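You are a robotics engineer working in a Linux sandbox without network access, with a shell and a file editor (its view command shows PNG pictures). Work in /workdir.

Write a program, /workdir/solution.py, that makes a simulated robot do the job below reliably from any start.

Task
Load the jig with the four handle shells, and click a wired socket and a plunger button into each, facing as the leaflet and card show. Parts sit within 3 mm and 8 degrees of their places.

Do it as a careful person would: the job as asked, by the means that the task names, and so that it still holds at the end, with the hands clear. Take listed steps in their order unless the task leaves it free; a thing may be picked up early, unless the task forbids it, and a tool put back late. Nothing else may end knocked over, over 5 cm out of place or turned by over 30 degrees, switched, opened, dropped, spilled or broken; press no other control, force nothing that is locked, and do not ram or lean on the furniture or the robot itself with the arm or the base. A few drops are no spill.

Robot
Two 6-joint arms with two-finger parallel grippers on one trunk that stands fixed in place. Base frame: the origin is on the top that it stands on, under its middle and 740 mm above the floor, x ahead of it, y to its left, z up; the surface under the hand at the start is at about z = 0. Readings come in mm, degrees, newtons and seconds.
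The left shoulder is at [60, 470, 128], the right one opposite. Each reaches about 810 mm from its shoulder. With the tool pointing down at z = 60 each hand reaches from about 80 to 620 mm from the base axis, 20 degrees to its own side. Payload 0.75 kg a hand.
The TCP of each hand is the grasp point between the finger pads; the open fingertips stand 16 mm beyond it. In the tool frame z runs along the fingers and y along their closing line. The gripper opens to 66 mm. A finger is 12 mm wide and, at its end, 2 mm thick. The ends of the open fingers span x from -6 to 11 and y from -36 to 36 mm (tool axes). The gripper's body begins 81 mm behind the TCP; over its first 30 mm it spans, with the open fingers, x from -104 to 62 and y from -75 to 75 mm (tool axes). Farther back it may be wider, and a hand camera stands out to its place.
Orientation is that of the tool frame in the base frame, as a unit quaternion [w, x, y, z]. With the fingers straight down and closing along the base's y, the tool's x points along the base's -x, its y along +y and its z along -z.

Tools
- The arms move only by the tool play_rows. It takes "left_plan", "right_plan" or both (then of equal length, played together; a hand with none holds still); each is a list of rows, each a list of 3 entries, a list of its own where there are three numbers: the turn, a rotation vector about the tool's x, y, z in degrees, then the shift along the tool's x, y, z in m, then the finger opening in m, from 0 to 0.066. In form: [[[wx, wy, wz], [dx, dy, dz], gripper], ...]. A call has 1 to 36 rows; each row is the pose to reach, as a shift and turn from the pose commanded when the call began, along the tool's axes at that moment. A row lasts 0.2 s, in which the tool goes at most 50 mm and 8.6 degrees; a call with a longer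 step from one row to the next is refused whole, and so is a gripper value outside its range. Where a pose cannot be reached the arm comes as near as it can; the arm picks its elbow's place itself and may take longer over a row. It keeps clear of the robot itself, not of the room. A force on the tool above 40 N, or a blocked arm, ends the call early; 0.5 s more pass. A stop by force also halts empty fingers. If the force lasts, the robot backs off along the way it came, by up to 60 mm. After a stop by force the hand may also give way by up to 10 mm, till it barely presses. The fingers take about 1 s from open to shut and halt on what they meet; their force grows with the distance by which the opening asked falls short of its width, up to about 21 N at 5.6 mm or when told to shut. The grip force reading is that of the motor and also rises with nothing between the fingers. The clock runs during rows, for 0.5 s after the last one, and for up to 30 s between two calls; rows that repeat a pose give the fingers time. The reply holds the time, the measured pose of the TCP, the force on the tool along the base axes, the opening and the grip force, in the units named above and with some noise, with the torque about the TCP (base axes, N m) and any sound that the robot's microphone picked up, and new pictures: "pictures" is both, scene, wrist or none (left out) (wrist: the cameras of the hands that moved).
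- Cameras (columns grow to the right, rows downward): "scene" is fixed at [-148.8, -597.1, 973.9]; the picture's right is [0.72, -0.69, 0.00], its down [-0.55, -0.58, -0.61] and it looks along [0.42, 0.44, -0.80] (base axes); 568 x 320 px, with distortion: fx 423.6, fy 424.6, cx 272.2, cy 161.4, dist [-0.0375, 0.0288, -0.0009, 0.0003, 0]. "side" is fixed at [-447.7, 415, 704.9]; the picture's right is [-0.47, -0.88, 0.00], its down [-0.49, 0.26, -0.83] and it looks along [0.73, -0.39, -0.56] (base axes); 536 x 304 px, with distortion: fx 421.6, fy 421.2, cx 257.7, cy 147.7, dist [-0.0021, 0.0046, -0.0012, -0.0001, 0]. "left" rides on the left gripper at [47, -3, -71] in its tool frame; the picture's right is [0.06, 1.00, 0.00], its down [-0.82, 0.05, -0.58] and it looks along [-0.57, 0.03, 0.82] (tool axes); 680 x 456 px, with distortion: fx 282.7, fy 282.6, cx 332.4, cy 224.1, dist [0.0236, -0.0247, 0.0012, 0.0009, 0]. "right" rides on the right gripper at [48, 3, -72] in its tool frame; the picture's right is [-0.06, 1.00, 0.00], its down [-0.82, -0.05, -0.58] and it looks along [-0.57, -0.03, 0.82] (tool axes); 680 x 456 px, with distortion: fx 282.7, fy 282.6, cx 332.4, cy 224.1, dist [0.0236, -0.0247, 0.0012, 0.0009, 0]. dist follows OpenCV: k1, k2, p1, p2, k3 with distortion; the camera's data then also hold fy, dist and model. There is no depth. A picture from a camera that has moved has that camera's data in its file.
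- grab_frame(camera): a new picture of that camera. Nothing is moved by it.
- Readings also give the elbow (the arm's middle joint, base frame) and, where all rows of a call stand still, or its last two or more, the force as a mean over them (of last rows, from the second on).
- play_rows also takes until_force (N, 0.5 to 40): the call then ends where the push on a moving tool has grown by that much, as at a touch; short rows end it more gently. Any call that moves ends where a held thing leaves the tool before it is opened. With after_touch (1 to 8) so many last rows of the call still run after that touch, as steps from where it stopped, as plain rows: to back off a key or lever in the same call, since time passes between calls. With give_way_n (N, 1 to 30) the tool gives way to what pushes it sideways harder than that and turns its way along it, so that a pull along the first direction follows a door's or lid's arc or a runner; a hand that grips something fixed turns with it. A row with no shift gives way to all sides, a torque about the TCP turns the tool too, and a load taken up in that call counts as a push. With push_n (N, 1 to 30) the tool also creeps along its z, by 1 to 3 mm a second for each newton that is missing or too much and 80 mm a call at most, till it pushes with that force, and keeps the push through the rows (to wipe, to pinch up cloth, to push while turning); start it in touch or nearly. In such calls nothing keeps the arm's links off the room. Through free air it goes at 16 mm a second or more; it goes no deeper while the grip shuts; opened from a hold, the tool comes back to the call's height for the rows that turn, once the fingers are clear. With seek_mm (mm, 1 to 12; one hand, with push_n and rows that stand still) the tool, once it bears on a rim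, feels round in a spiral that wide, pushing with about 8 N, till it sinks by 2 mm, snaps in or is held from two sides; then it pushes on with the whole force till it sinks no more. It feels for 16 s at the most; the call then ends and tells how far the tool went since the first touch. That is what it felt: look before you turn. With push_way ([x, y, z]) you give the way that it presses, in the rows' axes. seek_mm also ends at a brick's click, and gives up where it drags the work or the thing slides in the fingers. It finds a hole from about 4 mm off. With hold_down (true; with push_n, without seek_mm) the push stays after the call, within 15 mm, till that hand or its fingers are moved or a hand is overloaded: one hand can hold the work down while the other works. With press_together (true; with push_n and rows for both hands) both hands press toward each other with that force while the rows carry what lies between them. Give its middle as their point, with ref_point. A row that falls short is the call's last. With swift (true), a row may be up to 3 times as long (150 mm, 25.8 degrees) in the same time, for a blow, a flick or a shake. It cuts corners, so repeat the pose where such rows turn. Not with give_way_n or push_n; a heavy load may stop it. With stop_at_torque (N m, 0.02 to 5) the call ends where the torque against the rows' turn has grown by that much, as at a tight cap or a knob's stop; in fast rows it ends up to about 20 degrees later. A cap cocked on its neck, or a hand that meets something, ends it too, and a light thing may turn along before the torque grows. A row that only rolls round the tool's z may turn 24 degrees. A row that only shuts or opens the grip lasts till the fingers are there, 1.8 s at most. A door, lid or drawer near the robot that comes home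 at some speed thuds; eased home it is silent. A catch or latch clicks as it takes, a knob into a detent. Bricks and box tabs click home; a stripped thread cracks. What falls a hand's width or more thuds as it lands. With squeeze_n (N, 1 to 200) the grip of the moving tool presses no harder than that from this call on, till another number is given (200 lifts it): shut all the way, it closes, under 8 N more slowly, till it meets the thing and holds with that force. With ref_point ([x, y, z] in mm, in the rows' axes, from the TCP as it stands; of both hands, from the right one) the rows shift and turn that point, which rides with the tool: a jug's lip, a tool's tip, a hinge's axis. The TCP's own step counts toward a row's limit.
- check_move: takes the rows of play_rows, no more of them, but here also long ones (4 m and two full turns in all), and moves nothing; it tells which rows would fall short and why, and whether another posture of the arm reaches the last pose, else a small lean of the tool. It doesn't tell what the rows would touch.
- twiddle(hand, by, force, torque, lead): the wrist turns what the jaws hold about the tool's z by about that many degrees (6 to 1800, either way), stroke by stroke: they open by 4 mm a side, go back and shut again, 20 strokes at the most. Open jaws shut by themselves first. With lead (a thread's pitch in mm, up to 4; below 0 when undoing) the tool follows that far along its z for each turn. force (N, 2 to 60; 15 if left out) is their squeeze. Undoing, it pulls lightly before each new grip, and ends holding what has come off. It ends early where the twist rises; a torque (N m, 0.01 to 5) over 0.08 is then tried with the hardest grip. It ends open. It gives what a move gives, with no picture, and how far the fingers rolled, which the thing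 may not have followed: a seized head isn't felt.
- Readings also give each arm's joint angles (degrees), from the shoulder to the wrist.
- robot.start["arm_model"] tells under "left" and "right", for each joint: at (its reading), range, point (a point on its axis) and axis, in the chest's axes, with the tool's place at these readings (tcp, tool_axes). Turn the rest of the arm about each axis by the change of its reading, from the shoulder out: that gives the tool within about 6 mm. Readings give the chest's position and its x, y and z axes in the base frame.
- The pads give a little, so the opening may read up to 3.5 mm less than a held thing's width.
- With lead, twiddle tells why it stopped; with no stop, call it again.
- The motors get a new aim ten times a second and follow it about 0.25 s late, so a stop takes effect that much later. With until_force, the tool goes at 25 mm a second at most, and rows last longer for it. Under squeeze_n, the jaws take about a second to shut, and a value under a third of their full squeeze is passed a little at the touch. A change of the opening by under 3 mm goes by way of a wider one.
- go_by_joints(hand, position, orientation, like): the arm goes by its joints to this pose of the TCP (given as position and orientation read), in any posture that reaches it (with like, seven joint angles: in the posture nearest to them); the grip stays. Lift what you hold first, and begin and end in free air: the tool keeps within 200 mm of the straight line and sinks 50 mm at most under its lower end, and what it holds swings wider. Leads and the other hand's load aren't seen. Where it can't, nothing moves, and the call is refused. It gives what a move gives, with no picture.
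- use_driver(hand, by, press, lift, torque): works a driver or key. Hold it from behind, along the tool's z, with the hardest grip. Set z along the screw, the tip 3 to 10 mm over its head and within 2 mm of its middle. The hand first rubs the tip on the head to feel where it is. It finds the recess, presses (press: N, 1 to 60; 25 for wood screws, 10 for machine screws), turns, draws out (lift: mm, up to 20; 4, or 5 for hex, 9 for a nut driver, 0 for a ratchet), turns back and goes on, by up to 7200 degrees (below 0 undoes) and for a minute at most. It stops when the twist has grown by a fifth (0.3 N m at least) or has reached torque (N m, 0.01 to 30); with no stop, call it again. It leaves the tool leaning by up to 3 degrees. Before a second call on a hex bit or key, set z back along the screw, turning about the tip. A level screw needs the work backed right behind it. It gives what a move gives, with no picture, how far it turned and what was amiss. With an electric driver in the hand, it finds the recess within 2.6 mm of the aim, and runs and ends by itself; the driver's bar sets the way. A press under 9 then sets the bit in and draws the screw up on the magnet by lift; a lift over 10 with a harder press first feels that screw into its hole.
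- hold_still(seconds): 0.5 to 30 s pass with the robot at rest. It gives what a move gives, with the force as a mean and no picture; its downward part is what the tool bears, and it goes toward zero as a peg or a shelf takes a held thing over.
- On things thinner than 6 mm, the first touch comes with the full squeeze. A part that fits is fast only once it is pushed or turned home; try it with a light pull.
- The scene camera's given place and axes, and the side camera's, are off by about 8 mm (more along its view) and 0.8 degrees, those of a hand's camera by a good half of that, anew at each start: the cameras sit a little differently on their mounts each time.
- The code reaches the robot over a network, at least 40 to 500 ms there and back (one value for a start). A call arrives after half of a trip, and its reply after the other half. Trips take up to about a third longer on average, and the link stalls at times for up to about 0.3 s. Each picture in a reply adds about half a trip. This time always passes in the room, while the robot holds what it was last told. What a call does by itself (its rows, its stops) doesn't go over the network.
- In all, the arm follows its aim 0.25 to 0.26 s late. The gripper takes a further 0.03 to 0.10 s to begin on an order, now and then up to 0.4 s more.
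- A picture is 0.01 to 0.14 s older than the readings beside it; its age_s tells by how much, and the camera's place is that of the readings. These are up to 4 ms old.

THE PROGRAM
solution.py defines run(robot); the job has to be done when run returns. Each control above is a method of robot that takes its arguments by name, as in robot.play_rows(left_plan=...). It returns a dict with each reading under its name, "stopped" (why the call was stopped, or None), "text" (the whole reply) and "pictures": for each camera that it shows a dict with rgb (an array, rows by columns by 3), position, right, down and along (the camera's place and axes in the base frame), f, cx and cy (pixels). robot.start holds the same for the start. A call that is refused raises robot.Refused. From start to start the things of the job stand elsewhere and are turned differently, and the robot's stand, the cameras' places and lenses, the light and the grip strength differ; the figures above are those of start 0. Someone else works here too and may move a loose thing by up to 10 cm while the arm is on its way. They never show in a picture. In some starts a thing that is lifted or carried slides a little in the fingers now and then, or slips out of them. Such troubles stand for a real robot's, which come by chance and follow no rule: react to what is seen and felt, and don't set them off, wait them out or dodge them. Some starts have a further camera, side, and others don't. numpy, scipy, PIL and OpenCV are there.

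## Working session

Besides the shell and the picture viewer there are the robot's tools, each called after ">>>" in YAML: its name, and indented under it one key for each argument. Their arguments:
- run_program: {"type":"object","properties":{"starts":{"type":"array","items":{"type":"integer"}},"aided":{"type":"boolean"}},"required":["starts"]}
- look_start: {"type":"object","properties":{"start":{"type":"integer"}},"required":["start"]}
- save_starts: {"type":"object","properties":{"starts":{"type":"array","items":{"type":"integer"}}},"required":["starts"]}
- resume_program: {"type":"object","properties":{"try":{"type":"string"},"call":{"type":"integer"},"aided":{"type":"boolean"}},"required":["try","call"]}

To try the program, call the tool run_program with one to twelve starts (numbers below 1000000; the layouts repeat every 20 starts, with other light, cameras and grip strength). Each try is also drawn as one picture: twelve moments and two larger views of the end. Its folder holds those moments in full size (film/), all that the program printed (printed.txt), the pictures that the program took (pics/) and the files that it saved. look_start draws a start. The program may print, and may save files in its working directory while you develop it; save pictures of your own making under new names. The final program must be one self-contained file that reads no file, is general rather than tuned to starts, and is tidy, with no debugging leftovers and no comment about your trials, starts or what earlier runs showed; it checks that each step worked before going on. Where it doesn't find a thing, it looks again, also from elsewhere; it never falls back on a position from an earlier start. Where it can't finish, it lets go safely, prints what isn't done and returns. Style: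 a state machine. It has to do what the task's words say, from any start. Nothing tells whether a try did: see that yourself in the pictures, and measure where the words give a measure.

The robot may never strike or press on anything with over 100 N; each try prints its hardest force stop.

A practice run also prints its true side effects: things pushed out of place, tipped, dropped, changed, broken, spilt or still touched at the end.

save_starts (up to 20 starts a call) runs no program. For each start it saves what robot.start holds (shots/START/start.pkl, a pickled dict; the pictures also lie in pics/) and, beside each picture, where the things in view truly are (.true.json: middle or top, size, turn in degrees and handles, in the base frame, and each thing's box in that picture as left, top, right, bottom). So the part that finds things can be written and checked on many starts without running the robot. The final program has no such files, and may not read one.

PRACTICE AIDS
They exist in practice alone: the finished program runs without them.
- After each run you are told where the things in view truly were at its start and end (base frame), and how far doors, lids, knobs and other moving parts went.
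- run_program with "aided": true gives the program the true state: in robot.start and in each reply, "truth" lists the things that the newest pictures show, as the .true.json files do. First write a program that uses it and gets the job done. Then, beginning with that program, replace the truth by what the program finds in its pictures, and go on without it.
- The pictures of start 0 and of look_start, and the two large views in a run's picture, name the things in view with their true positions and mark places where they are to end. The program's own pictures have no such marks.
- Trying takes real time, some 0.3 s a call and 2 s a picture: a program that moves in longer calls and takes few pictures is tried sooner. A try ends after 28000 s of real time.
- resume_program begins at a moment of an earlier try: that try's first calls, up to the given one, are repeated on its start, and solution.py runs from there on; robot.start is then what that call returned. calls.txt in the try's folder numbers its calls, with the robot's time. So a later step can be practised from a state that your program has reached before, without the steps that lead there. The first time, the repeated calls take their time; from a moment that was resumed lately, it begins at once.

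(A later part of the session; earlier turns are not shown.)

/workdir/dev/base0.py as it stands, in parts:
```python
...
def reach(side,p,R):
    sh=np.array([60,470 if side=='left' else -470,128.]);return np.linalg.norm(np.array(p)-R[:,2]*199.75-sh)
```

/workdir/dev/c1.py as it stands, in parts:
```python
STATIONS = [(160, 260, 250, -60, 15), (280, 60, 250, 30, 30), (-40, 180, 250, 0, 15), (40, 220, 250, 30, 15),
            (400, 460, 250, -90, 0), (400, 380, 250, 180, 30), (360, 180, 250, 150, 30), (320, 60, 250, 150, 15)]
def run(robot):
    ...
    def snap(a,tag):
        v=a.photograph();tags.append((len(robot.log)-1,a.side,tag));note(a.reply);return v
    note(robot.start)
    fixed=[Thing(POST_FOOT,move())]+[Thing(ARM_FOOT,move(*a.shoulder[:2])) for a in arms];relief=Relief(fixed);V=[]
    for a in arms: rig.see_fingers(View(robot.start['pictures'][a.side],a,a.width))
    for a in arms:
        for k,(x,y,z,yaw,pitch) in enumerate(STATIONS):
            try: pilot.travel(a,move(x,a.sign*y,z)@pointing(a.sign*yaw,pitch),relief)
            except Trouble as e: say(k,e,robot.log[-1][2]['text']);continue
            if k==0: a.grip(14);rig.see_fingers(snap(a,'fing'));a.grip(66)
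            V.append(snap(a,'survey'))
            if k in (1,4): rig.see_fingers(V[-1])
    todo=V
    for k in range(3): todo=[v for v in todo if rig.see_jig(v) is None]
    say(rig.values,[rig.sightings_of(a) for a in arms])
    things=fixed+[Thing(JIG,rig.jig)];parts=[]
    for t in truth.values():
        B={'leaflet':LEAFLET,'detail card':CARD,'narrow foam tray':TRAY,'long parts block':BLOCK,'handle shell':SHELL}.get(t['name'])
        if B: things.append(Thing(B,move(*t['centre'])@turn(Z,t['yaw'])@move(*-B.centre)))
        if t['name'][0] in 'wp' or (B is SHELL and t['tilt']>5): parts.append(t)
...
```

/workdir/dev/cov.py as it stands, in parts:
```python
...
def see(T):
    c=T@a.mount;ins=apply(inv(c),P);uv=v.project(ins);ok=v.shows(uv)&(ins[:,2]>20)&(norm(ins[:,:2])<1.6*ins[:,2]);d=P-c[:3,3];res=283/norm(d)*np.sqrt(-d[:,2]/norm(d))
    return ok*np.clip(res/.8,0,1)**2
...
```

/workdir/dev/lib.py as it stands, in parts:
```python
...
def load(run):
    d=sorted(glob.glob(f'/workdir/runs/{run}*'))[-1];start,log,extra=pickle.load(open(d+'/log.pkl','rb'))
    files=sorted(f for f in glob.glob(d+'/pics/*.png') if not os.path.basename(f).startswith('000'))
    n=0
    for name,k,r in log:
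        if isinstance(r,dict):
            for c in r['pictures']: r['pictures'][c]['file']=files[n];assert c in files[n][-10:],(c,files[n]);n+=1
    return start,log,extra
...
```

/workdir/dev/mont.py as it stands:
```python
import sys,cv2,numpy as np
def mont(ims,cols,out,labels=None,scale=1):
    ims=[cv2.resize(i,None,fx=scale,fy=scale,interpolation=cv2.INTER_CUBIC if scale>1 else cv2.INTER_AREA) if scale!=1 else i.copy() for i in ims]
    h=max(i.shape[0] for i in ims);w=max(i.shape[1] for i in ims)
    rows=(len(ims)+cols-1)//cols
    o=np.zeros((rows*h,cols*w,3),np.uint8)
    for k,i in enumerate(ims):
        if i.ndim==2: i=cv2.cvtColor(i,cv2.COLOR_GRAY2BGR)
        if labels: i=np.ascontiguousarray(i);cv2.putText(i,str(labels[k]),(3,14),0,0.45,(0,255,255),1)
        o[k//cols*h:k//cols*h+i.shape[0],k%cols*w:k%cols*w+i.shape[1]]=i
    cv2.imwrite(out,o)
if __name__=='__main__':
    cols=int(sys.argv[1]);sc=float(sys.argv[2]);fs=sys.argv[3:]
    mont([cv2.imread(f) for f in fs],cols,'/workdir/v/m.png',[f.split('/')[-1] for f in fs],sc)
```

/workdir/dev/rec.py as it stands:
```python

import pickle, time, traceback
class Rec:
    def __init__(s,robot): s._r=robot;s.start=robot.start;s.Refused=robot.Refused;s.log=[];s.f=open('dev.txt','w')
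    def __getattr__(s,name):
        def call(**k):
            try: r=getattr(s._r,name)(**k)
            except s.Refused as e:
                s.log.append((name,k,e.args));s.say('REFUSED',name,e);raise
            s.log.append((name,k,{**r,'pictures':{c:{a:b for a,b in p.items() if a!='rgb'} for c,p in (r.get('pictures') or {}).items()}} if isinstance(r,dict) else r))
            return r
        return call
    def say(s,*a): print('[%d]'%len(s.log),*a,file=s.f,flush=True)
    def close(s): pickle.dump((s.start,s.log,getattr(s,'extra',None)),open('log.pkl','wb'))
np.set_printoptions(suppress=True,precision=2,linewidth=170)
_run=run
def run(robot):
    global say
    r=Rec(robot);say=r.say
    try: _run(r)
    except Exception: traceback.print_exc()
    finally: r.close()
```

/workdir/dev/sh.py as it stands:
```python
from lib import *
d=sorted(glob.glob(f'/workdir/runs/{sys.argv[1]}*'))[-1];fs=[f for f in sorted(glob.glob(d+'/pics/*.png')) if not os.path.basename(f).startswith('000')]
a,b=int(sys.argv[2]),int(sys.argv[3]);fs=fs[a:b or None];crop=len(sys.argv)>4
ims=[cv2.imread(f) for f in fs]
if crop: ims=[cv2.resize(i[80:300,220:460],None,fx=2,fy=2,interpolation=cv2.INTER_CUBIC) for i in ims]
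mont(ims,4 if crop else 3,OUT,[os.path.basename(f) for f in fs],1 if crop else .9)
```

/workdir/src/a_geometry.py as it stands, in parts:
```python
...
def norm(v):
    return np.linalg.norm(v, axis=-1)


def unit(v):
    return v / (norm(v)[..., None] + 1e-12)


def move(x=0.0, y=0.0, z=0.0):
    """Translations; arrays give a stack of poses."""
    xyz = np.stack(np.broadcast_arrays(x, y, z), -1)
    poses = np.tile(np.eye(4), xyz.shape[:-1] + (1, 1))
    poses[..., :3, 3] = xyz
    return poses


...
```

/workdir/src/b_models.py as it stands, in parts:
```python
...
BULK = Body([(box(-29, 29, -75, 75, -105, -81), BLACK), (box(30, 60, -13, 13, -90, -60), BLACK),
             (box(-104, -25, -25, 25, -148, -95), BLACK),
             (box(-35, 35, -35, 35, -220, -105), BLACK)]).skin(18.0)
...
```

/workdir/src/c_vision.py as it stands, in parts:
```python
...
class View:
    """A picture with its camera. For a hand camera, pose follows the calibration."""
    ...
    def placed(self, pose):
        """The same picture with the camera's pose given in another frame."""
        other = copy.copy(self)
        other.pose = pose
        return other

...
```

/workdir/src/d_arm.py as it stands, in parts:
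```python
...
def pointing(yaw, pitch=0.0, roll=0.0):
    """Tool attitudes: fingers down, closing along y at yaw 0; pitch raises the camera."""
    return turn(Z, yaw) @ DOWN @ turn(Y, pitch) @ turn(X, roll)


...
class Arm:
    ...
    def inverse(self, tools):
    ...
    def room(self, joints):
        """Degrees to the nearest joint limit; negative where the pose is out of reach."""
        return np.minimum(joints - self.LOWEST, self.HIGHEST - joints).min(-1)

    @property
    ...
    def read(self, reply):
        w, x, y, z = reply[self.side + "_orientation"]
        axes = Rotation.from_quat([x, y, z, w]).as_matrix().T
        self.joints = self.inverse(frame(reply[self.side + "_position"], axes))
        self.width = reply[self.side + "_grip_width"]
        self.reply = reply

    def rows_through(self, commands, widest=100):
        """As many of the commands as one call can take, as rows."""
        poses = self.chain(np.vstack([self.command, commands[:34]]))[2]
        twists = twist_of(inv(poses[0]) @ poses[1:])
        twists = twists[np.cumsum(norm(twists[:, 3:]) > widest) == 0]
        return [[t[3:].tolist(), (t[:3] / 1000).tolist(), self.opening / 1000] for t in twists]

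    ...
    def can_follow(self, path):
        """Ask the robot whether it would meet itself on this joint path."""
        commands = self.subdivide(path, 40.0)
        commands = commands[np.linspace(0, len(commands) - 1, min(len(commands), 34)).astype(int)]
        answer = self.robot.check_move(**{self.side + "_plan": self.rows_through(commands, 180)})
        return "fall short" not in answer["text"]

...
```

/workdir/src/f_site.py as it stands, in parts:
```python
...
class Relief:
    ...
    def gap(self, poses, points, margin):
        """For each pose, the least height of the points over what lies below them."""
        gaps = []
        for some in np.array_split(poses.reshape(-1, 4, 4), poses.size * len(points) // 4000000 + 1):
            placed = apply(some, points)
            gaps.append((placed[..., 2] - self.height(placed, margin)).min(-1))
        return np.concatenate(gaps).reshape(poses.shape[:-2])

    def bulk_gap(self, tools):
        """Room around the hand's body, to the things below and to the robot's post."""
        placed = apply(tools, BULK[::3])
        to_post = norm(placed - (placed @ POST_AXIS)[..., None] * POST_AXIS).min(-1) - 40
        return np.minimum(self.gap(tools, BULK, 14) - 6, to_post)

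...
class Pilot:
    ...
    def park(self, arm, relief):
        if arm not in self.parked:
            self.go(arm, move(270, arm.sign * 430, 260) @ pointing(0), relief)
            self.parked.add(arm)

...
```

View /workdir/v/m.png

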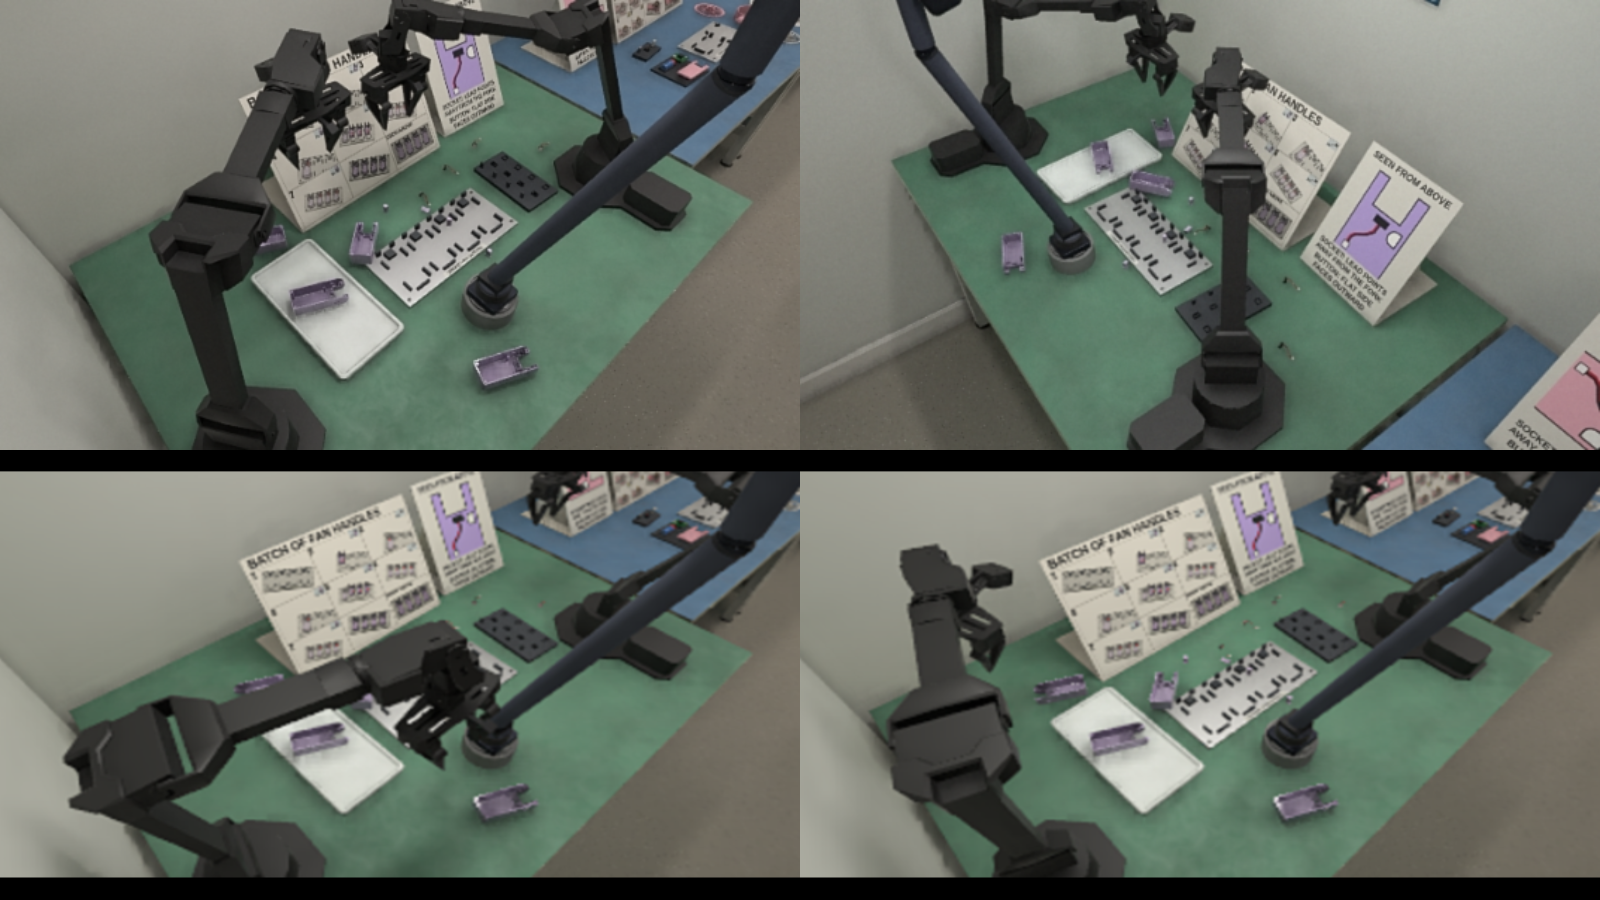

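```bash
cd /workdir; cat dev/cov.py; cat dev/x1.py dev/x2.py; python - <<'E'
import sys;sys.path.insert(0,'dev')
from lib import *
start,log,tags=load('011_start39')
for n,k,r in log:
    if n=='check_move' and 'fall short' in r['text']: print(r);break
for n,k,r in log:
    if n=='check_move' : print(r);break
print(start['arm_model']['left']['range'] if 'range' in start['arm_model']['left'] else start['arm_model']['left'].keys())
E
```

```text
from lib import *
start,log,tags=load('007');a=Arm(Fake(start),'left');v=View(start['pictures']['left'],a,66)
xs,ys=combinations(np.arange(-150,621,20),np.arange(-520,521,20));P=np.c_[xs,ys,np.full(len(xs),8)]
r=np.minimum(norm(P[:,:2]-[60,470]),norm(P[:,:2]-[60,-470]))
W=((r>115)&(r<640)&(norm(P[:,:2])>70))*np.where((P[:,0]>30)&(P[:,0]<510)&(abs(P[:,1])<470),1,.4);P=P[W>0];W=W[W>0]
def see(T):
    c=T@a.mount;ins=apply(inv(c),P);uv=v.project(ins);ok=v.shows(uv)&(ins[:,2]>20)&(norm(ins[:,:2])<1.6*ins[:,2]);d=P-c[:3,3];res=283/norm(d)*np.sqrt(-d[:,2]/norm(d))
    return ok*np.clip(res/.8,0,1)**2
C=[]
for x,y,z,yaw,p in zip(*combinations(np.arange(-40,481,40),np.arange(60,461,40),[200,250],np.arange(-180,180,30),[-15,0,15,30])):
    T=move(x,y,z)@pointing(yaw,p);q=a.inverse(T)
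    if a.room(q)<12 or q[2]<30: continue
    pts=apply(T,[[0,33,16],[0,-33,16],[-104,0,-95],[60,0,-60],[0,75,-81],[0,-75,-81]])
    if ((pts[:,0]>340+pts[:,2]*.577)&(pts[:,2]<285)&(pts[:,1]<330)).any(): continue
    if (norm(pts[:,:2]-np.c_[-.28*pts[:,2],0*pts[:,2]])<100).any() or norm(T[:2,3]-[60,470])<150: continue
    s=see(T);M=np.diag([1,-1,1,1.]);C.append(((x,y,z,yaw,p),s,see(M@T@M),q))
print(len(C));A=np.array([c[1] for c in C]);B=np.array([c[2] for c in C])
jig=(abs(P[:,0]-265)<120)&(abs(P[:,1])<190)
def val(tot,own): return ((1-np.exp(-tot/1.2))*W).sum(-1)/W.sum()+.12*(1-np.exp(-own[...,jig]/2)).mean(-1)
n=8;S=[]
for it in range(n*4):
    if len(S)==n: S.pop(0)
    tot=(A[S]+B[S]).sum(0);S.append(int(val(tot+A+B,A[S].sum(0)+A).argmax()))
for k in S: print(tuple(int(t) for t in C[k][0]),C[k][3],(A[k][jig]>0).mean().round(2))
cnt=((A[S]>.25).sum(0)+(B[S]>.25).sum(0));print([(k,round(W[cnt==k].sum()/W.sum(),3)) for k in range(6)])
for x in np.arange(610,-151,-40): print('%4d'%x,''.join(str(min(9,cnt[m][0])) if (m:=(P[:,0]==x)&(P[:,1]==y)).any() else ' ' for y in np.arange(520,-521,-20)))
import pickle
def restore(robot):
    start,values=pickle.load(open('/workdir/dev/st7.pkl','rb'));now=robot.start;robot.start=start
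    arms=[Arm(robot,s) for s in ('left','right')];rig=Rig(arms)
    for a,own in zip(arms,values[3:].reshape(2,15)):
        a.errors,a.base=own[:6].copy(),move(*own[12:]);a.mount=a.told_mount@nudge(own[6:12]);a.read(now);a.resynchronise();a.command=a.joints.copy()
    rig.jig=move(*values[:2],10)@turn(Z,values[2]);return arms,rig
def hop(a,goal,z=110):
    here=a.tool
    if here[2,3]<z-5: a.glide(move(z=z-here[2,3])@here)
    if goal[2,3]<z: a.follow(a.joints_for(move(z=z-goal[2,3])@goal));a.glide(goal,rest=2)
    else: a.follow(a.joints_for(goal),rest=2)
def aim(target,att,dist,up):
    d=apply(turn(Y,up),[-.574,0,.819]);cam=np.array([47.5,0,-71.5])
    return move(*(np.array(target)-att[:3,:3]@(cam+d*dist)))@att
def descend(a,goal,heights,point=TIP):
    for h in heights:
        a.glide(move(z=h)@goal);say('  h',h,apply(a.tool,point)-apply(goal,point))
def grasp(z,pitch,flip,x=0): return move(x,0,z)@pointing(180*flip,pitch)@move(*-TIP)
def run(robot):
    (L,R),rig=restore(robot);a=R;robot.extra=T=[]
    def snap(tag):
        v=a.photograph();T.append((len(robot.log)-1,a.side,tag));return v
    att=turn(Z,-75)@turn(Y,-29.1);P=move(*(np.array([332,-103,2.1])-apply(att,SOCKET.centre)))@att
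    views=[]
    for yaw in (20,100):
        hop(a,aim(apply(P,[-8,0,8]),pointing(yaw,0),135,15));views.append(snap('sock'))
    f=max([Fit(SOCKET,move(x,y)@P,views,(6,4,2,1.5),step=2.5,prior=(move(x,y)@P,(4,4,4,5,5,5))) for x in (-4,-2,0,2,4) for y in (-4,-2,0,2,4)],key=Fit.merit);say('socket',f.score,twist_of(inv(P)@f.pose));P=f.pose
    best=None
    for flip in (0,1):
        for pitch in (-15,15):
            G=grasp(6,pitch,flip);N=rig.jig@move(y=36)@move(23.85,-.6,1.8)
            say(flip,pitch,tilt_of(P@G),a.room(a.joints_for(P@G)),a.room(a.joints_for(N@G)))
            sc=min(a.room(a.joints_for(P@G)),a.room(a.joints_for(N@G)))-100*(tilt_of(P@G)<160)
            if best is None or sc>best[0]: best=sc,G
    G=best[1];a.grip(24);hop(a,move(z=30)@P@G);descend(a,P@G,(18,12,7,3,0));v=snap('pre')
    f=Fit(SOCKET,P,[v],(4,2,1.5),step=2.5,prior=(P,(1,1,1,2,2,2)));say('pre',f.score,twist_of(inv(P)@f.pose))
    held=inv(a.tool)@P;a.grip(0);say('width',a.width,a.reply['right_grasp_force']);a.glide(move(z=60)@a.tool)
    v=snap('held');f=Fit(SOCKET,a.tool@held,[v],(8,5,3,2,1.5),step=2.5,prior=(a.tool@held,(1.5,1,1.5,3,6,3)));say('held',f.score,twist_of(inv(a.tool@held)@f.pose));held=inv(a.tool)@f.pose
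    hop(a,move(z=30)@N@inv(held));v=snap('over')
    f=Fit(SOCKET,a.tool@held,[v],(8,5,3,2,1.5),step=2.5,prior=(a.tool@held,(1.5,1,1.5,3,6,3)));say('held',f.score,twist_of(inv(a.tool@held)@f.pose))
    S=rig.jig@move(y=35.4);f=Fit(SHELL,S,[v],(3,2,1.5),select=lambda e:(e.outward[:,2]>.5)&(e.points[:,2]>4),prior=(S,(1,1,.2,.1,.1,.5)));say('shell',f.score,twist_of(inv(S)@f.pose));N=f.pose@move(23.85,0,1.8)
    goal=N@inv(held);say('CHECKPOINT');pickle.dump((goal,held,N,a.command,a.lags,a.heading),open('cp.pkl','wb'))
    for h in (20,14,10,8,6,4,2,0,-3,-6,-10,-15,-20):
        t=a.glide(move(z=h)@goal,learn=h>6) if h>=0 else a.play(a.inverse(move(z=-4)@a.chain(a.command)[2]));say('in',h,twist_of(inv(N)@a.tool@held),a.reply['right_contact_force'],[l for l in t.split('\n') if 'sound' in l or 'click' in l or 'hear' in l])
    snap('in');a.glide(a.tool,learn=False);a.grip(17);a.glide(move(z=45)@a.tool);a.grip(50);snap('after')
def press(a,N,top=32):
    for k in range(14):
        F=np.array(a.reply.get(a.side+'_mean force',a.reply[a.side+'_contact_force']))
        if F[2]>top: break
        t=a.play(a.inverse(move(*(F[:2]*.3),-min(4,top+2-F[2]))@a.chain(a.command)[2]),rest=2);say('press',apply(inv(N)@a.tool,TIP),a.reply[a.side+'_mean force'],a.width,extra(t))
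def run(robot):
    (L,R),rig=restore(robot);a=R;robot.extra=T=[]
    goal,held,N,a.command,a.lags,a.heading=pickle.load(open('/workdir/runs/008_start13/cp.pkl','rb'));a.opening=0
    def snap(tag):
        v=a.photograph();T.append((len(robot.log)-1,a.side,tag));return v
    def tell(tag,t): say(tag,twist_of(inv(N)@a.tool@held),a.width,a.reply['right_contact_force'],a.reply['stopped'],extra(t))
    for h in (20,14,10,7,4,1,-1): tell(h,a.glide(move(0,0,h)@goal,learn=h>5))
    tell('open',a.grip(14.2));a.glide(move(z=22)@a.tool);snap('after');a.grip(0)
    G=N@grasp(12.2,0,1,-.7);a.glide(move(z=25)@G);descend(a,G,(15,10,6,3,1));press(a,N)
    a.glide(move(z=20)@a.tool);snap('after');a.grip(60)
    P=move(352,-38,0)@turn(Z,121);views=[]
    for yaw in (20,100):
        hop(a,aim(apply(P,[0,0,10]),pointing(yaw,0),135,15));views.append(snap('but'))
    f=max([Fit(BUTTON,move(x,y)@P,views,(6,4,2,1.5),step=2.5,prior=(move(x,y)@P,(4,4,1,1,1,5))) for x in (-4,-2,0,2,4) for y in (-4,-2,0,2,4)],key=Fit.merit);say('button',f.score,twist_of(inv(P)@f.pose));P=f.pose
    N=N@move(19.9-23.85,-13.55,0);best=None
    for flip in (0,1):
        G=move(0,1.5,0)@turn(Z,90)@grasp(12,(15,-15)[flip],flip);r=min(a.room(a.joints_for(P@G)),a.room(a.joints_for(N@G)));say(flip,r,G[:3,3])
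        if best is None or r>best[0]: best=r,G
    G=best[1];a.grip(24);hop(a,move(z=30)@P@G);descend(a,P@G,(18,12,7,3,0));v=snap('pre')
    f=Fit(BUTTON,P,[v],(4,2,1.5),step=2.5,prior=(P,(1,1,1,2,2,2)));say('pre',f.score,twist_of(inv(P)@f.pose))
    held=inv(a.tool)@P;a.grip(0);say('width',a.width);a.glide(move(z=60)@a.tool)
    hop(a,move(z=30)@N@inv(held));v=snap('over')
    f=Fit(BUTTON,a.tool@held,[v],(8,5,3,2,1.5),step=2.5,prior=(a.tool@held,(1.5,1,1,3,3,3)));say('held',f.score,twist_of(inv(a.tool@held)@f.pose));held=inv(a.tool)@f.pose
    S=N@move(-19.9,13.55,-1.8);f=Fit(SHELL,S,[v],(5,3,2,1.5),select=lambda e:(e.outward[:,2]>.5)&(e.points[:,2]>4),prior=(S,(1,1,.2,.1,.1,.5)));say('shell',f.score,twist_of(inv(S)@f.pose));N=f.pose@move(19.9,-13.55,1.8)
    goal=N@inv(held);say('CHECKPOINT');pickle.dump((goal,held,N,a.command,a.lags,a.heading),open('cp.pkl','wb'))
    for h in (20,14,10,7,5,3,1,-1): tell(h,a.glide(move(0,0,h)@goal,learn=h>4))
    press(a,N);tell('pressed','');snap('in');tell('up',a.glide(move(z=1)@a.tool));a.grip(13);a.glide(move(z=25)@a.tool);snap('after');a.glide(move(z=25)@a.tool);a.grip(60);snap('after')
{'stopped': None, 'text': 'left hand would fall short: row 29 (row 29: joint 6 at its end (1 is at the shoulder); short by 7.0 mm and 195.0 degrees; another posture of the arm reaches the last pose)', 'left hand would fall short': 'row 29 (row 29: joint 6 at its end (1 is at the shoulder); short by 7.0 mm and 195.0 degrees; another posture of the arm reaches the last pose)', 'truth': [{'name': 'handle shell', 'centre': [266.0, 81.0, 19.0], 'size': [105.0, 44.0, 27.0], 'yaw': -48.0, 'tilt': 8, 'foot_top_z': [-1.0, 40.0]}, {'name': 'handle shell', 'centre': [216.0, 233.0, 24.0], 'size': [105.0, 44.0, 27.0], 'yaw': -113.0, 'tilt': 0, 'foot_top_z': [10.0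, 37.0]}, {'name': 'handle shell', 'centre': [-105.0, 74.0, 14.0], 'size': [105.0, 44.0, 27.0], 'yaw': -113.0, 'tilt': 0, 'foot_top_z': [0.0, 27.0]}, {'name': 'handle shell', 'centre': [410.0, 246.0, 14.0], 'size': [105.0, 44.0, 27.0], 'yaw': 67.0, 'tilt': 0, 'foot_top_z': [0.0, 27.0]}, {'name': 'wired socket', 'centre': [308.0, -218.0, 2.0], 'size': [34.0, 21.0, 19.0], 'yaw': 42.0, 'tilt': 29, 'foot_top_z': [-14.0, 19.0]}, {'name': 'plunger button', 'centre': [254.0, -83.0, 4.0], 'size': [11.0, 9.0, 19.0], 'yaw': -73.0, 'tilt': 91, 'foot_top_z': [-2.0, 10.0]}, {'name': 'wired socket', 'centre': [280.0, -106.0, 2.0], 'size': [34.0, 21.0, 19.0], 'yaw': 14.0, 'tilt': 29, 'foot_top_z': [-14.0, 19.0]}, {'name': 'wired socket', 'centre': [214.0, -458.0, 2.0], 'size': [34.0, 21.0, 19.0], 'yaw': 113.0, 'tilt': 29, 'foot_top_z': [-14.0, 19.0]}, {'name': 'plunger button', 'centre': [312.0, -15.0, 10.0], 'size': [11.0, 9.0, 19.0], 'yaw': 16.0, 'tilt': 0, 'foot_top_z': [0.0, 19.0]}, {'name': 'wired socket', 'centre': [336.0, -341.0, 2.0], 'size': [34.0, 21.0, 19.0], 'yaw': 130.0, 'tilt': 29, 'foot_top_z': [-14.0, 19.0]}, {'name': 'plunger button', 'centre': [79.0, -94.0, 10.0], 'size': [11.0, 9.0, 19.0], 'yaw': 179.0, 'tilt': 0, 'foot_top_z': [0.0, 19.0]}, {'name': 'leaflet', 'centre': [477.0, -49.0, 133.0], 'size': [420.0, 193.0, 265.0], 'yaw': -89.0, 'tilt': 0, 'foot_top_z': [0.0, 265.0]}, {'name': 'detail card', 'centre': [494.0, -411.0, 133.0], 'size': [220.0, 193.0, 265.0], 'yaw': -92.0, 'tilt': 0, 'foot_top_z': [0.0, 265.0]}, {'name': 'long parts block', 'centre': [182.0, -304.0, 14.0], 'size': [100.0, 174.0, 28.0], 'yaw': -93.0, 'tilt': 0, 'foot_top_z': [0.0, 28.0]}, {'name': 'narrow foam tray', 'centre': [207.0, 230.0, 8.0], 'size': [150.0, 290.0, 16.0], 'yaw': -88.0, 'tilt':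 0, 'foot_top_z': [0.0, 16.0]}], 'pictures': {}}
{'stopped': None, 'text': 'every row is in reach', 'every row is in reach': '', 'truth': [{'name': 'handle shell', 'centre': [266.0, 81.0, 19.0], 'size': [105.0, 44.0, 27.0], 'yaw': -48.0, 'tilt': 8, 'foot_top_z': [-1.0, 40.0]}, {'name': 'handle shell', 'centre': [216.0, 233.0, 24.0], 'size': [105.0, 44.0, 27.0], 'yaw': -113.0, 'tilt': 0, 'foot_top_z': [10.0, 37.0]}, {'name': 'handle shell', 'centre': [-105.0, 74.0, 14.0], 'size': [105.0, 44.0, 27.0], 'yaw': -113.0, 'tilt': 0, 'foot_top_z': [0.0, 27.0]}, {'name': 'handle shell', 'centre': [410.0, 246.0, 14.0], 'size': [105.0, 44.0, 27.0], 'yaw': 67.0, 'tilt': 0, 'foot_top_z': [0.0, 27.0]}, {'name': 'wired socket', 'centre': [308.0, -218.0, 2.0], 'size': [34.0, 21.0, 19.0], 'yaw': 42.0, 'tilt': 29, 'foot_top_z': [-14.0, 19.0]}, {'name': 'plunger button', 'centre': [254.0, -83.0, 4.0], 'size': [11.0, 9.0, 19.0], 'yaw': -73.0, 'tilt': 91, 'foot_top_z': [-2.0, 10.0]}, {'name': 'wired socket', 'centre': [280.0, -106.0, 2.0], 'size': [34.0, 21.0, 19.0], 'yaw': 14.0, 'tilt': 29, 'foot_top_z': [-14.0, 19.0]}, {'name': 'wired socket', 'centre': [214.0, -458.0, 2.0], 'size': [34.0, 21.0, 19.0], 'yaw': 113.0, 'tilt': 29, 'foot_top_z': [-14.0, 19.0]}, {'name': 'plunger button', 'centre': [312.0, -15.0, 10.0], 'size': [11.0, 9.0, 19.0], 'yaw': 16.0, 'tilt': 0, 'foot_top_z': [0.0, 19.0]}, {'name': 'wired socket', 'centre': [336.0, -341.0, 2.0], 'size': [34.0, 21.0, 19.0], 'yaw': 130.0, 'tilt': 29, 'foot_top_z': [-14.0, 19.0]}, {'name': 'plunger button', 'centre': [79.0, -94.0, 10.0], 'size': [11.0, 9.0, 19.0], 'yaw': 179.0, 'tilt': 0, 'foot_top_z': [0.0, 19.0]}, {'name': 'leaflet', 'centre': [477.0, -49.0, 133.0], 'size': [420.0, 193.0, 265.0], 'yaw': -89.0, 'tilt': 0, 'foot_top_z': [0.0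, 265.0]}, {'name': 'narrow foam tray', 'centre': [207.0, 230.0, 8.0], 'size': [150.0, 290.0, 16.0], 'yaw': -88.0, 'tilt': 0, 'foot_top_z': [0.0, 16.0]}, {'name': 'long parts block', 'centre': [182.0, -304.0, 14.0], 'size': [100.0, 174.0, 28.0], 'yaw': -93.0, 'tilt': 0, 'foot_top_z': [0.0, 28.0]}, {'name': 'detail card', 'centre': [494.0, -411.0, 133.0], 'size': [220.0, 193.0, 265.0], 'yaw': -92.0, 'tilt': 0, 'foot_top_z': [0.0, 265.0]}], 'pictures': {}}
[[-175.0, 175.0], [-104.0, 70.0], [0.0, 0.0], [2.0, 178.0], [-175.0, 175.0], [-105.0, 126.0], [-175.0, 175.0]]
```

```bash
cd /workdir; python - <<'E'
import re
p='src/d_arm.py';s=open(p).read()
s=s.replace('''        """Degrees to the nearest joint limit; negative where the pose is out of reach."""
        return np.minimum(joints - self.LOWEST, self.HIGHEST - joints).min(-1)
''','''        """Degrees to the nearest limit; the elbow may not lean out, where a wall can be."""
        azimuth, shoulder = np.radians(joints[..., 0]), np.radians(joints[..., 1])
        lean = np.degrees(self.sign * np.cos(shoulder) * np.sin(azimuth))
        return np.minimum(np.minimum(joints - self.LOWEST, self.HIGHEST - joints).min(-1),
                          2 * (6.5 - lean))
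''')
s=s.replace('''        twists = twists[np.cumsum(norm(twists[:, 3:]) > widest) == 0]
''','''        for before, turned in zip(twists[:, 3:], twists[1:, 3:]):
            if norm(turned - 360 * unit(turned) - before) < norm(turned - before):
                turned -= 360 * unit(turned)
        twists = twists[np.cumsum(norm(twists[:, 3:]) > widest) == 0]
''')
s=s.replace("self.rows_through(commands, 180)","self.rows_through(commands, 260)")
open(p,'w').write(s)
p='src/f_site.py';s=open(p).read()
s=s.replace("move(270, arm.sign * 430, 260)","move(330, arm.sign * 440, 250)")
s=s.replace("        return np.minimum(self.gap(tools, BULK, 14) - 6, to_post)","        to_wall = 560 - np.abs(placed[..., 1]).max(-1)\n        return np.min([self.gap(tools, BULK, 14) - 6, to_post, to_wall], 0)")
s=s.replace("to the things below and to the robot's post.","to the things below, the robot's post and the walls.")
open(p,'w').write(s)
p='dev/cov.py';s=open(p).read()
s=s.replace("if a.room(q)<12 or q[2]<30: continue","if a.room(q)<12 or q[2]<30 or q[1]<-106: continue")
s=s.replace("    s=see(T);M=","    if pts[:,1].max()>545: continue\n    s=see(T);M=")
s=s.replace("v=View(start['pictures']['left'],a,66)","v=View(start['pictures']['left'],a,66);print(a.inverse(move(330,440,250)@pointing(0)))")
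open(p,'w').write(s)
E
cd dev; time python cov.py
```

```text
[ -6.32 -95.22  91.96  -0.    93.26  -6.32]
4853
(240, 260, 250, -90, 15) [-55.47 -86.68  84.86   8.7  104.1   35.75] 1.0
(320, 60, 250, 30, 30) [-46.09 -47.12  33.47 -30.83 108.73 -84.89] 0.89
(200, 260, 250, -60, 15) [-56.93 -89.24  87.52   0.83 106.7    3.21] 0.91
(360, 460, 250, -90, 0) [ -1.89 -89.88  86.87   0.    93.02  88.11] 0.97
(40, 140, 250, 30, 15) [ -85.34  -89.02   87.3   -13.57   85.31 -114.99] 0.46
(360, 180, 250, 150, 30) [-48.34 -85.98  87.94  10.49  59.74 158.65] 0.71
(40, 140, 250, 0, 30) [-76.39 -82.56  84.17 -29.22  95.36 -77.37] 0.5
(480, 460, 250, -90, 0) [ -1.35 -66.27  58.3    0.    97.98  88.65] 0.66
[(0, np.float64(0.003)), (1, np.float64(0.008)), (2, np.float64(0.053)), (3, np.float64(0.146)), (4, np.float64(0.141)), (5, np.float64(0.155))]
 610 2223333333233333332               2333221112233333331
 570 2233455543333344434433         2333444433333453333331
 530 2344445533355545544454433   2344444444444443554433332
 490 23333355445666664445554335654345544446664443443332221
 450 33333344465555665766656656766677765656665444443333331
 410 23333344566667767778779778876688788877777634443333333
 370 23333345556677778899998778887789988887876676553333322
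 330 13333445666567899999999899999899999999976566664433222
 290 02344456767777779999999899998899999988877655665553222
 250 02335556566777778999998998888899999888666655665544322
 210 03334556555555578999999888887899999887665545565444322
 170 1    4466566666777799988898888989999766665567644    2
 130         7765666665667665677765666678666655667        
  90          66556766655656665456666655655655565         
  50          333567766654554     444445566653332         
  10         444244665555456       344444563334333        
 -30        2245456666444444       4444444545534443       
 -70 11222223333335655444444333 33344444455443333333322221
-110 22222222222234455544333223333333334555443333333322210
-150 22222222222222334222222222233333333444433322222211110
real	0m8.637s
user	0m6.570s
sys	0m1.166s
```

```bash
cd /workdir/dev; sed -i 's/&(pts\[:,1\]<330))/)/; s/>340+pts/>320+pts/' cov.py; python cov.py
```

```text
[ -6.32 -95.22  91.96  -0.    93.26  -6.32]
4059
(280, 60, 250, 150, 15) [-65.47 -66.03  59.26   8.68  84.52 144.62] 0.88
(320, 60, 250, 30, 30) [-46.09 -47.12  33.47 -30.83 108.73 -84.89] 0.89
(320, 340, 250, -90, 15) [-34.93 -86.75  84.94  12.45 100.29  56.39] 0.93
(360, 460, 250, -90, 0) [ -1.89 -89.88  86.87   0.    93.02  88.11] 0.97
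(-40, 180, 250, 30, 0) [-109.03  -88.67   85.63   -0.     93.03 -139.03] 0.26
(360, 180, 250, 150, 30) [-48.34 -85.98  87.94  10.49  59.74 158.65] 0.71
(40, 180, 250, 0, 30) [-74.6  -89.82  91.92 -28.98  95.8  -75.56] 0.4
(440, 380, 250, -180, 30) [-17.79 -91.04  93.13  10.21  59.51 159.25] 0.0
[(0, np.float64(0.001)), (1, np.float64(0.011)), (2, np.float64(0.086)), (3, np.float64(0.111)), (4, np.float64(0.151)), (5, np.float64(0.161))]
 610 2234444444333222222               2222223334444444332
 570 2244444443332233334432         2333333433433444444332
 530 2344444433365534444443444   3333444444444554444444332
 490 22333344346666665555554446776445455556664454444333221
 450 11233334466554666655655567777577765665554454444443210
 410 11233444566667666667666666667666677777667644444444221
 370 12233333555677767777776678887667777777776665333333222
 330 22233333556777889988899898889889989987877765543333222
 290 12233345777777777899998888988899999988877666554443222
 250 12235556556777789989998998779989989999777776555554222
 210 12345555555456789989998787988789999999887655455555322
 170 1    5555576677766789876877886778899867777767555    2
 130         7666556666666456677776655577666777667        
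  90          55655666667655444445555456666666555         
  50          554556777655553     343555566665444         
  10         555454565555443       444444445544444        
 -30        1236555555444444       4444443335545433       
 -70 11222222222224444444433333 23334444433343333332222222
-110 22222222222222233433333333223333333422222322222222222
-150 22222222222222212222222222222222222211122222222222222
```

```bash
cd /workdir; python - <<'E'
p='dev/c1.py';s=open(p).read()
a=s.index('STATIONS');b=s.index('def run')
s='''STATIONS = [(320, 340, 250, -90, 15), (360, 460, 250, -90, 0), (440, 380, 250, 180, 30), (360, 180, 250, 150, 30),
            (280, 60, 250, 150, 15), (320, 60, 250, 30, 30), (40, 180, 250, 0, 30), (-40, 180, 250, 30, 0)]
'''+s[b:]
s=s.replace("if k in (1,4)","if k in (3,5)").replace("say(k,e,robot.log[-1][2]['text'])","say(k,str(e)[:200],robot.log[-1][2]['text'][:300])")
open(p,'w').write(s)
E
cat src/[a-y]_*.py dev/c1.py dev/rec.py > solution.py; python -c "import ast;ast.parse(open('solution.py').read())"
```

```text
(no output)
```

>>> run_program:
  starts: [23,39,25,27]
  aided: true

```text
start 23: the program ran to its end; ended at 154 s after 103 calls; force stops 0; side effects: none; picture: runs/012_start23/film.png
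truly, at the start (base frame, mm): handle shell middle [579.0, 374.0, 14.0], turned -79.0 degrees; handle shell middle [275.0, 386.0, 24.0], turned 1.0 degrees; handle shell middle [180.0, 146.0, 14.0], turned -33.0 degrees; handle shell middle [400.0, 210.0, 21.0], turned -27.0 degrees; wired socket middle [247.0, -260.0, 8.0], turned -78.0 degrees; plunger button middle [233.0, -189.0, 10.0], turned 175.0 degrees; wired socket middle [489.0, -70.0, 2.0], turned 154.0 degrees; plunger button middle [213.0, -160.0, 10.0], turned -81.0 degrees; wired socket middle [203.0, -121.0, 2.0], turned 118.0 degrees; plunger button middle [468.0, 2.0, 10.0], turned -128.0 degrees; wired socket middle [492.0, -273.0, 17.0], turned -137.0 degrees; plunger button middle [421.0, 96.0, 10.0], turned -86.0 degrees; long parts block middle [379.0, -224.0, 14.0], turned -100.0 degrees; narrow foam tray middle [343.0, 378.0, 8.0], turned -81.0 degrees; leaflet middle [650.0, 50.0, 133.0], turned -92.0 degrees; detail card middle [616.0, -341.0, 133.0], turned -80.0 degrees
truly, at the end (base frame, mm): handle shell middle [579.0, 374.0, 14.0], turned -79.0 degrees; handle shell middle [275.0, 386.0, 24.0], turned 1.0 degrees; handle shell middle [180.0, 146.0, 14.0], turned -33.0 degrees; handle shell middle [400.0, 210.0, 21.0], turned -27.0 degrees; wired socket middle [247.0, -260.0, 8.0], turned -78.0 degrees; plunger button middle [233.0, -189.0, 10.0], turned 175.0 degrees; wired socket middle [489.0, -70.0, 2.0], turned 154.0 degrees; plunger button middle [213.0, -160.0, 10.0], turned -81.0 degrees; wired socket middle [203.0, -121.0, 2.0], turned 118.0 degrees; plunger button middle [468.0, 2.0, 10.0], turned -128.0 degrees; wired socket middle [492.0, -273.0, 17.0], turned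 -137.0 degrees; narrow foam tray middle [343.0, 378.0, 8.0], turned -81.0 degrees; long parts block middle [379.0, -224.0, 14.0], turned -100.0 degrees; detail card middle [616.0, -341.0, 133.0], turned -80.0 degrees

start 39: the program ran to its end; ended at 185 s after 104 calls; force stops 0; side effects: none; picture: runs/012_start39/film.png
truly, at the start (base frame, mm): handle shell middle [266.0, 81.0, 19.0], turned -48.0 degrees; handle shell middle [216.0, 233.0, 24.0], turned -113.0 degrees; handle shell middle [-105.0, 74.0, 14.0], turned -113.0 degrees; handle shell middle [410.0, 246.0, 14.0], turned 67.0 degrees; wired socket middle [308.0, -218.0, 2.0], turned 42.0 degrees; plunger button middle [254.0, -83.0, 4.0], turned -73.0 degrees; wired socket middle [280.0, -106.0, 2.0], turned 14.0 degrees; wired socket middle [214.0, -458.0, 2.0], turned 113.0 degrees; plunger button middle [312.0, -15.0, 10.0], turned 16.0 degrees; wired socket middle [336.0, -341.0, 2.0], turned 130.0 degrees; plunger button middle [79.0, -94.0, 10.0], turned 179.0 degrees; leaflet middle [477.0, -49.0, 133.0], turned -89.0 degrees; narrow foam tray middle [207.0, 230.0, 8.0], turned -88.0 degrees; long parts block middle [182.0, -304.0, 14.0], turned -93.0 degrees; detail card middle [494.0, -411.0, 133.0], turned -92.0 degrees
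truly, at the end (base frame, mm): handle shell middle [266.0, 81.0, 19.0], turned -48.0 degrees; handle shell middle [216.0, 233.0, 24.0], turned -113.0 degrees; handle shell middle [-105.0, 74.0, 14.0], turned -113.0 degrees; handle shell middle [410.0, 246.0, 14.0], turned 67.0 degrees; wired socket middle [308.0, -218.0, 2.0], turned 42.0 degrees; plunger button middle [254.0, -83.0, 4.0], turned -73.0 degrees; wired socket middle [280.0, -106.0, 2.0], turned 14.0 degrees; plunger button middle [187.0, -87.0, 20.0], turned -139.0 degrees; wired socket middle [214.0, -458.0, 2.0], turned 113.0 degrees; plunger button middle [312.0, -15.0, 10.0], turned 16.0 degrees; wired socket middle [336.0, -341.0, 2.0], turned 130.0 degrees; plunger button middle [79.0, -94.0, 10.0], turned 179.0 degrees; detail card middle [494.0, -411.0, 133.0], turned -92.0 degrees; long parts block middle [182.0, -304.0, 14.0], turned -93.0 degrees; narrow foam tray middle [207.0, 230.0, 8.0], turned -88.0 degrees

start 25: the program ran to its end; ended at 145 s after 97 calls; force stops 0; side effects: none; picture: runs/012_start25/film.png
truly, at the start (base frame, mm): handle shell middle [231.0, 257.0, 24.0], turned -170.0 degrees; handle shell middle [158.0, 34.0, 19.0], turned 63.0 degrees; handle shell middle [337.0, 285.0, 24.0], turned 96.0 degrees; handle shell middle [394.0, 72.0, 14.0], turned 171.0 degrees; wired socket middle [405.0, -115.0, 2.0], turned -122.0 degrees; plunger button middle [188.0, -395.0, 10.0], turned -46.0 degrees; wired socket middle [122.0, -216.0, 2.0], turned -2.0 degrees; plunger button middle [166.0, -48.0, 10.0], turned 134.0 degrees; wired socket middle [275.0, -158.0, 12.0], turned -179.0 degrees; plunger button middle [366.0, -7.0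, 10.0], turned -136.0 degrees; wired socket middle [249.0, -317.0, 9.0], turned -72.0 degrees; plunger button middle [165.0, -148.0, 10.0], turned 24.0 degrees; leaflet middle [581.0, -48.0, 133.0], turned -93.0 degrees; narrow foam tray middle [234.0, 262.0, 8.0], turned -83.0 degrees; long parts block middle [340.0, -340.0, 14.0], turned -125.0 degrees; detail card middle [588.0, -421.0, 133.0], turned -92.0 degrees
truly, at the end (base frame, mm): handle shell middle [231.0, 257.0, 24.0], turned -170.0 degrees; handle shell middle [158.0, 34.0, 19.0], turned 63.0 degrees; handle shell middle [337.0, 285.0, 24.0], turned 96.0 degrees; handle shell middle [394.0, 72.0, 14.0], turned 171.0 degrees; wired socket middle [405.0, -115.0, 2.0], turned -122.0 degrees; plunger button middle [188.0, -395.0, 10.0], turned -46.0 degrees; wired socket middle [122.0, -216.0, 2.0], turned -2.0 degrees; plunger button middle [166.0, -48.0, 10.0], turned 134.0 degrees; wired socket middle [275.0, -158.0, 12.0], turned -179.0 degrees; plunger button middle [366.0, -7.0, 10.0], turned -136.0 degrees; wired socket middle [249.0, -317.0, 9.0], turned -72.0 degrees; plunger button middle [165.0, -148.0, 10.0], turned 24.0 degrees; long parts block middle [340.0, -340.0, 14.0], turned -125.0 degrees; detail card middle [588.0, -421.0, 133.0], turned -92.0 degrees; narrow foam tray middle [234.0, 262.0, 8.0], turned -83.0 degrees

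start 27: the program ran to its end; ended at 197 s after 104 calls; force stops 0; side effects: none; picture: runs/012_start27/film.png
truly, at the start (base frame, mm): handle shell middle [430.0, 269.0, 14.0], turned -106.0 degrees; handle shell middle [109.0, 31.0, 14.0], turned -90.0 degrees; handle shell middle [265.0, 273.0, 24.0], turned -154.0 degrees; handle shell middle [396.0, 121.0, 14.0], turned 167.0 degrees; wired socket middle [368.0, -114.0, 2.0], turned 167.0 degrees; plunger button middle [424.0, -196.0, 10.0], turned 62.0 degrees; wired socket middle [282.0, -94.0, 17.0], turned -117.0 degrees; wired socket middle [361.0, -206.0, 2.0], turned 169.0 degrees; plunger button middle [221.0, -79.0, 20.0], turned 61.0 degrees; wired socket middle [382.0, 1.0, 3.0], turned -99.0 degrees; plunger button middle [347.0, -168.0, 4.0], turned -90.0 degrees; narrow foam tray middle [216.0, 249.0, 8.0], turned -86.0 degrees; long parts block middle [282.0, -304.0, 14.0], turned -93.0 degrees; leaflet middle [582.0, -44.0, 133.0], turned -86.0 degrees; detail card middle [529.0, -430.0, 133.0], turned -116.0 degrees
truly, at the end (base frame, mm): handle shell middle [430.0, 269.0, 14.0], turned -106.0 degrees; handle shell middle [109.0, 31.0, 14.0], turned -90.0 degrees; handle shell middle [265.0, 273.0, 24.0], turned -154.0 degrees; handle shell middle [396.0, 121.0, 14.0], turned 167.0 degrees; wired socket middle [368.0, -114.0, 2.0], turned 167.0 degrees; plunger button middle [424.0, -196.0, 10.0], turned 62.0 degrees; wired socket middle [282.0, -94.0, 17.0], turned -117.0 degrees; plunger button middle [140.0, -156.0, 10.0], turned -147.0 degrees; wired socket middle [361.0, -206.0, 2.0], turned 169.0 degrees; plunger button middle [221.0, -79.0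, 20.0], turned 61.0 degrees; wired socket middle [382.0, 1.0, 3.0], turned -99.0 degrees; plunger button middle [347.0, -168.0, 4.0], turned -90.0 degrees; detail card middle [529.0, -430.0, 133.0], turned -116.0 degrees; long parts block middle [282.0, -304.0, 14.0], turned -93.0 degrees; narrow foam tray middle [216.0, 249.0, 8.0], turned -86.0 degrees
```

```bash
cd /workdir; for s in 23 39 25 27; do cut -c1-330 runs/012_start$s/dev.txt; done; python dev/sh.py 012_start25 0 18
```

```text
[62] [319.51  57.07   0.21   0.66  -0.06  -0.07  -0.98   0.3   -0.7   -1.57   4.19  -2.81  -0.25   0.25  -0.35   0.73   0.73  -0.33  -0.33  -0.09   0.01   1.2   -1.72  -3.29
   3.57  -0.61  -3.91  -0.07   0.44   0.22  -0.73  -0.73  -0.12] [6, 5]
[62] [174.83 -41.82   0.43  -0.97   0.36   0.23   3.98  -2.95  -2.81  -3.68   2.59  -5.08  -0.28   0.14  -0.6   -3.31   0.03  -0.31  -0.54  -0.11   0.07   3.02  -2.4   -4.89
   2.74   2.99  -0.97   0.5    0.38  -0.24   3.31  -0.03   0.31] [5, 7]
[62] [267.05 -47.81  -0.72  -0.89   0.1    0.     0.92  -2.31  -0.99  -1.4    4.14  -0.96  -0.79  -0.01  -0.35  -2.19  -0.12  -0.31  -0.1    0.35  -0.1   -1.37   2.14   2.25
   0.12  -3.97  -1.96  -0.    -0.5    0.39   2.18   0.12  -0.24] [6, 7]
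[64] handle shell [158.  34.  19.] the right arm was stopped: None time: 98.9
left_position: [329.0, 440.6, 250.0]
left_orientation: [0.003, -0.004, 1.0, -0.008]
left_contact_force: [2.8, 0.0, 0.1]
left_torque: [0.02, 0.0, 0.06]
left_grip_width: 65.7
left_grasp_force: 0.1
left_joint angles: [5.6, -16.8, 0.0, 103.5, 0.9, 93.0, 6.1]
left_elbow: [30.1, 472.6, 432.1]
r
[62] [267.72 -51.35  -0.67   1.22   0.01   0.04  -5.71  -0.83  -1.83  -0.35   0.05  -2.68  -0.38  -0.27  -0.08   3.36   1.42  -0.37   0.31   0.31  -0.    -3.25   0.68  -0.14
   5.94   1.34   3.1   -0.19   0.03   0.24  -3.37  -1.42  -0.69] [5, 7]
```

```bash
cd /workdir; sed -n 1,60p runs/012_start25/dev.txt | cut -c1-260 | tail -32; python - <<'E'
import sys;sys.path.insert(0,'dev')
from lib import *
start,log,tags=load('012_start25')
for i in (62,63): 
    n,k,r=log[i];print(n,r['text'][:1500]); print(k.get('right_plan')[-1] if k.get('right_plan') else None)
E
```

```text
[62] [267.05 -47.81  -0.72  -0.89   0.1    0.     0.92  -2.31  -0.99  -1.4    4.14  -0.96  -0.79  -0.01  -0.35  -2.19  -0.12  -0.31  -0.1    0.35  -0.1   -1.37   2.14   2.25
   0.12  -3.97  -1.96  -0.    -0.5    0.39   2.18   0.12  -0.24] [6, 7]
[64] handle shell [158.  34.  19.] the right arm was stopped: None time: 98.9
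left_position: [329.0, 440.6, 250.0]
left_orientation: [0.003, -0.004, 1.0, -0.008]
left_contact_force: [2.8, 0.0, 0.1]
left_torque: [0.02, 0.0, 0.06]
left_grip_width: 65.7
left_grasp_force: 0.1
left_joint angles: [5.6, -16.8, 0.0, 103.5, 0.9, 93.0, 6.1]
left_elbow: [30.1, 472.6, 432.1]
r
check_move every row is in reach
[[-3.490245647508667, -9.826392833227988, -17.502391262074063], [-0.016729172205200156, 0.27794470968424245, 0.11460524493370161], 0.066]
play_rows time: 98.9
left_position: [329.0, 440.6, 250.0]
left_orientation: [0.003, -0.004, 1.0, -0.008]
left_contact_force: [2.8, 0.0, 0.1]
left_torque: [0.02, 0.0, 0.06]
left_grip_width: 65.7
left_grasp_force: 0.1
left_joint angles: [5.6, -16.8, 0.0, 103.5, 0.9, 93.0, 6.1]
left_elbow: [30.1, 472.6, 432.1]
right_position: [18.3, -34.5, 204.3]
right_orientation: [0.052, 0.176, 0.983, 0.011]
right_contact_force: [1.0, -15.9, -5.1]
right_torque: [-0.3, 0.07, -0.08]
right_grip_width: 66.1
right_grasp_force: 0.1
right_joint angles: [98.2, 15.9, 0.0, 73.6, -6.0, 91.2, 118.4]
right_elbow: [39.9, -332.0, 400.0]
right hand out of reach, approached as far as the arm can: row 5 (row 5: the arm would meet the robot's body; short by 30.0 mm and 2.0 degrees)
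right joints allow a turn about the tool's z of: [50.0, -40.0]
chest position: [-0.0, 0.1, 127.9]
chest axes: [[1.0, 0.0, 0.0], [0.0, 1.0, 0.0], [0.0, 0.0, 1.0]]
head pan, tilt: [-1.7, 61.2]
[[-3.2910625922801127, -9.314926570894375, -17.68182076136132], [-0.013141833126740679, 0.27812429263734806, 0.11622060368798373], 0.066]
```

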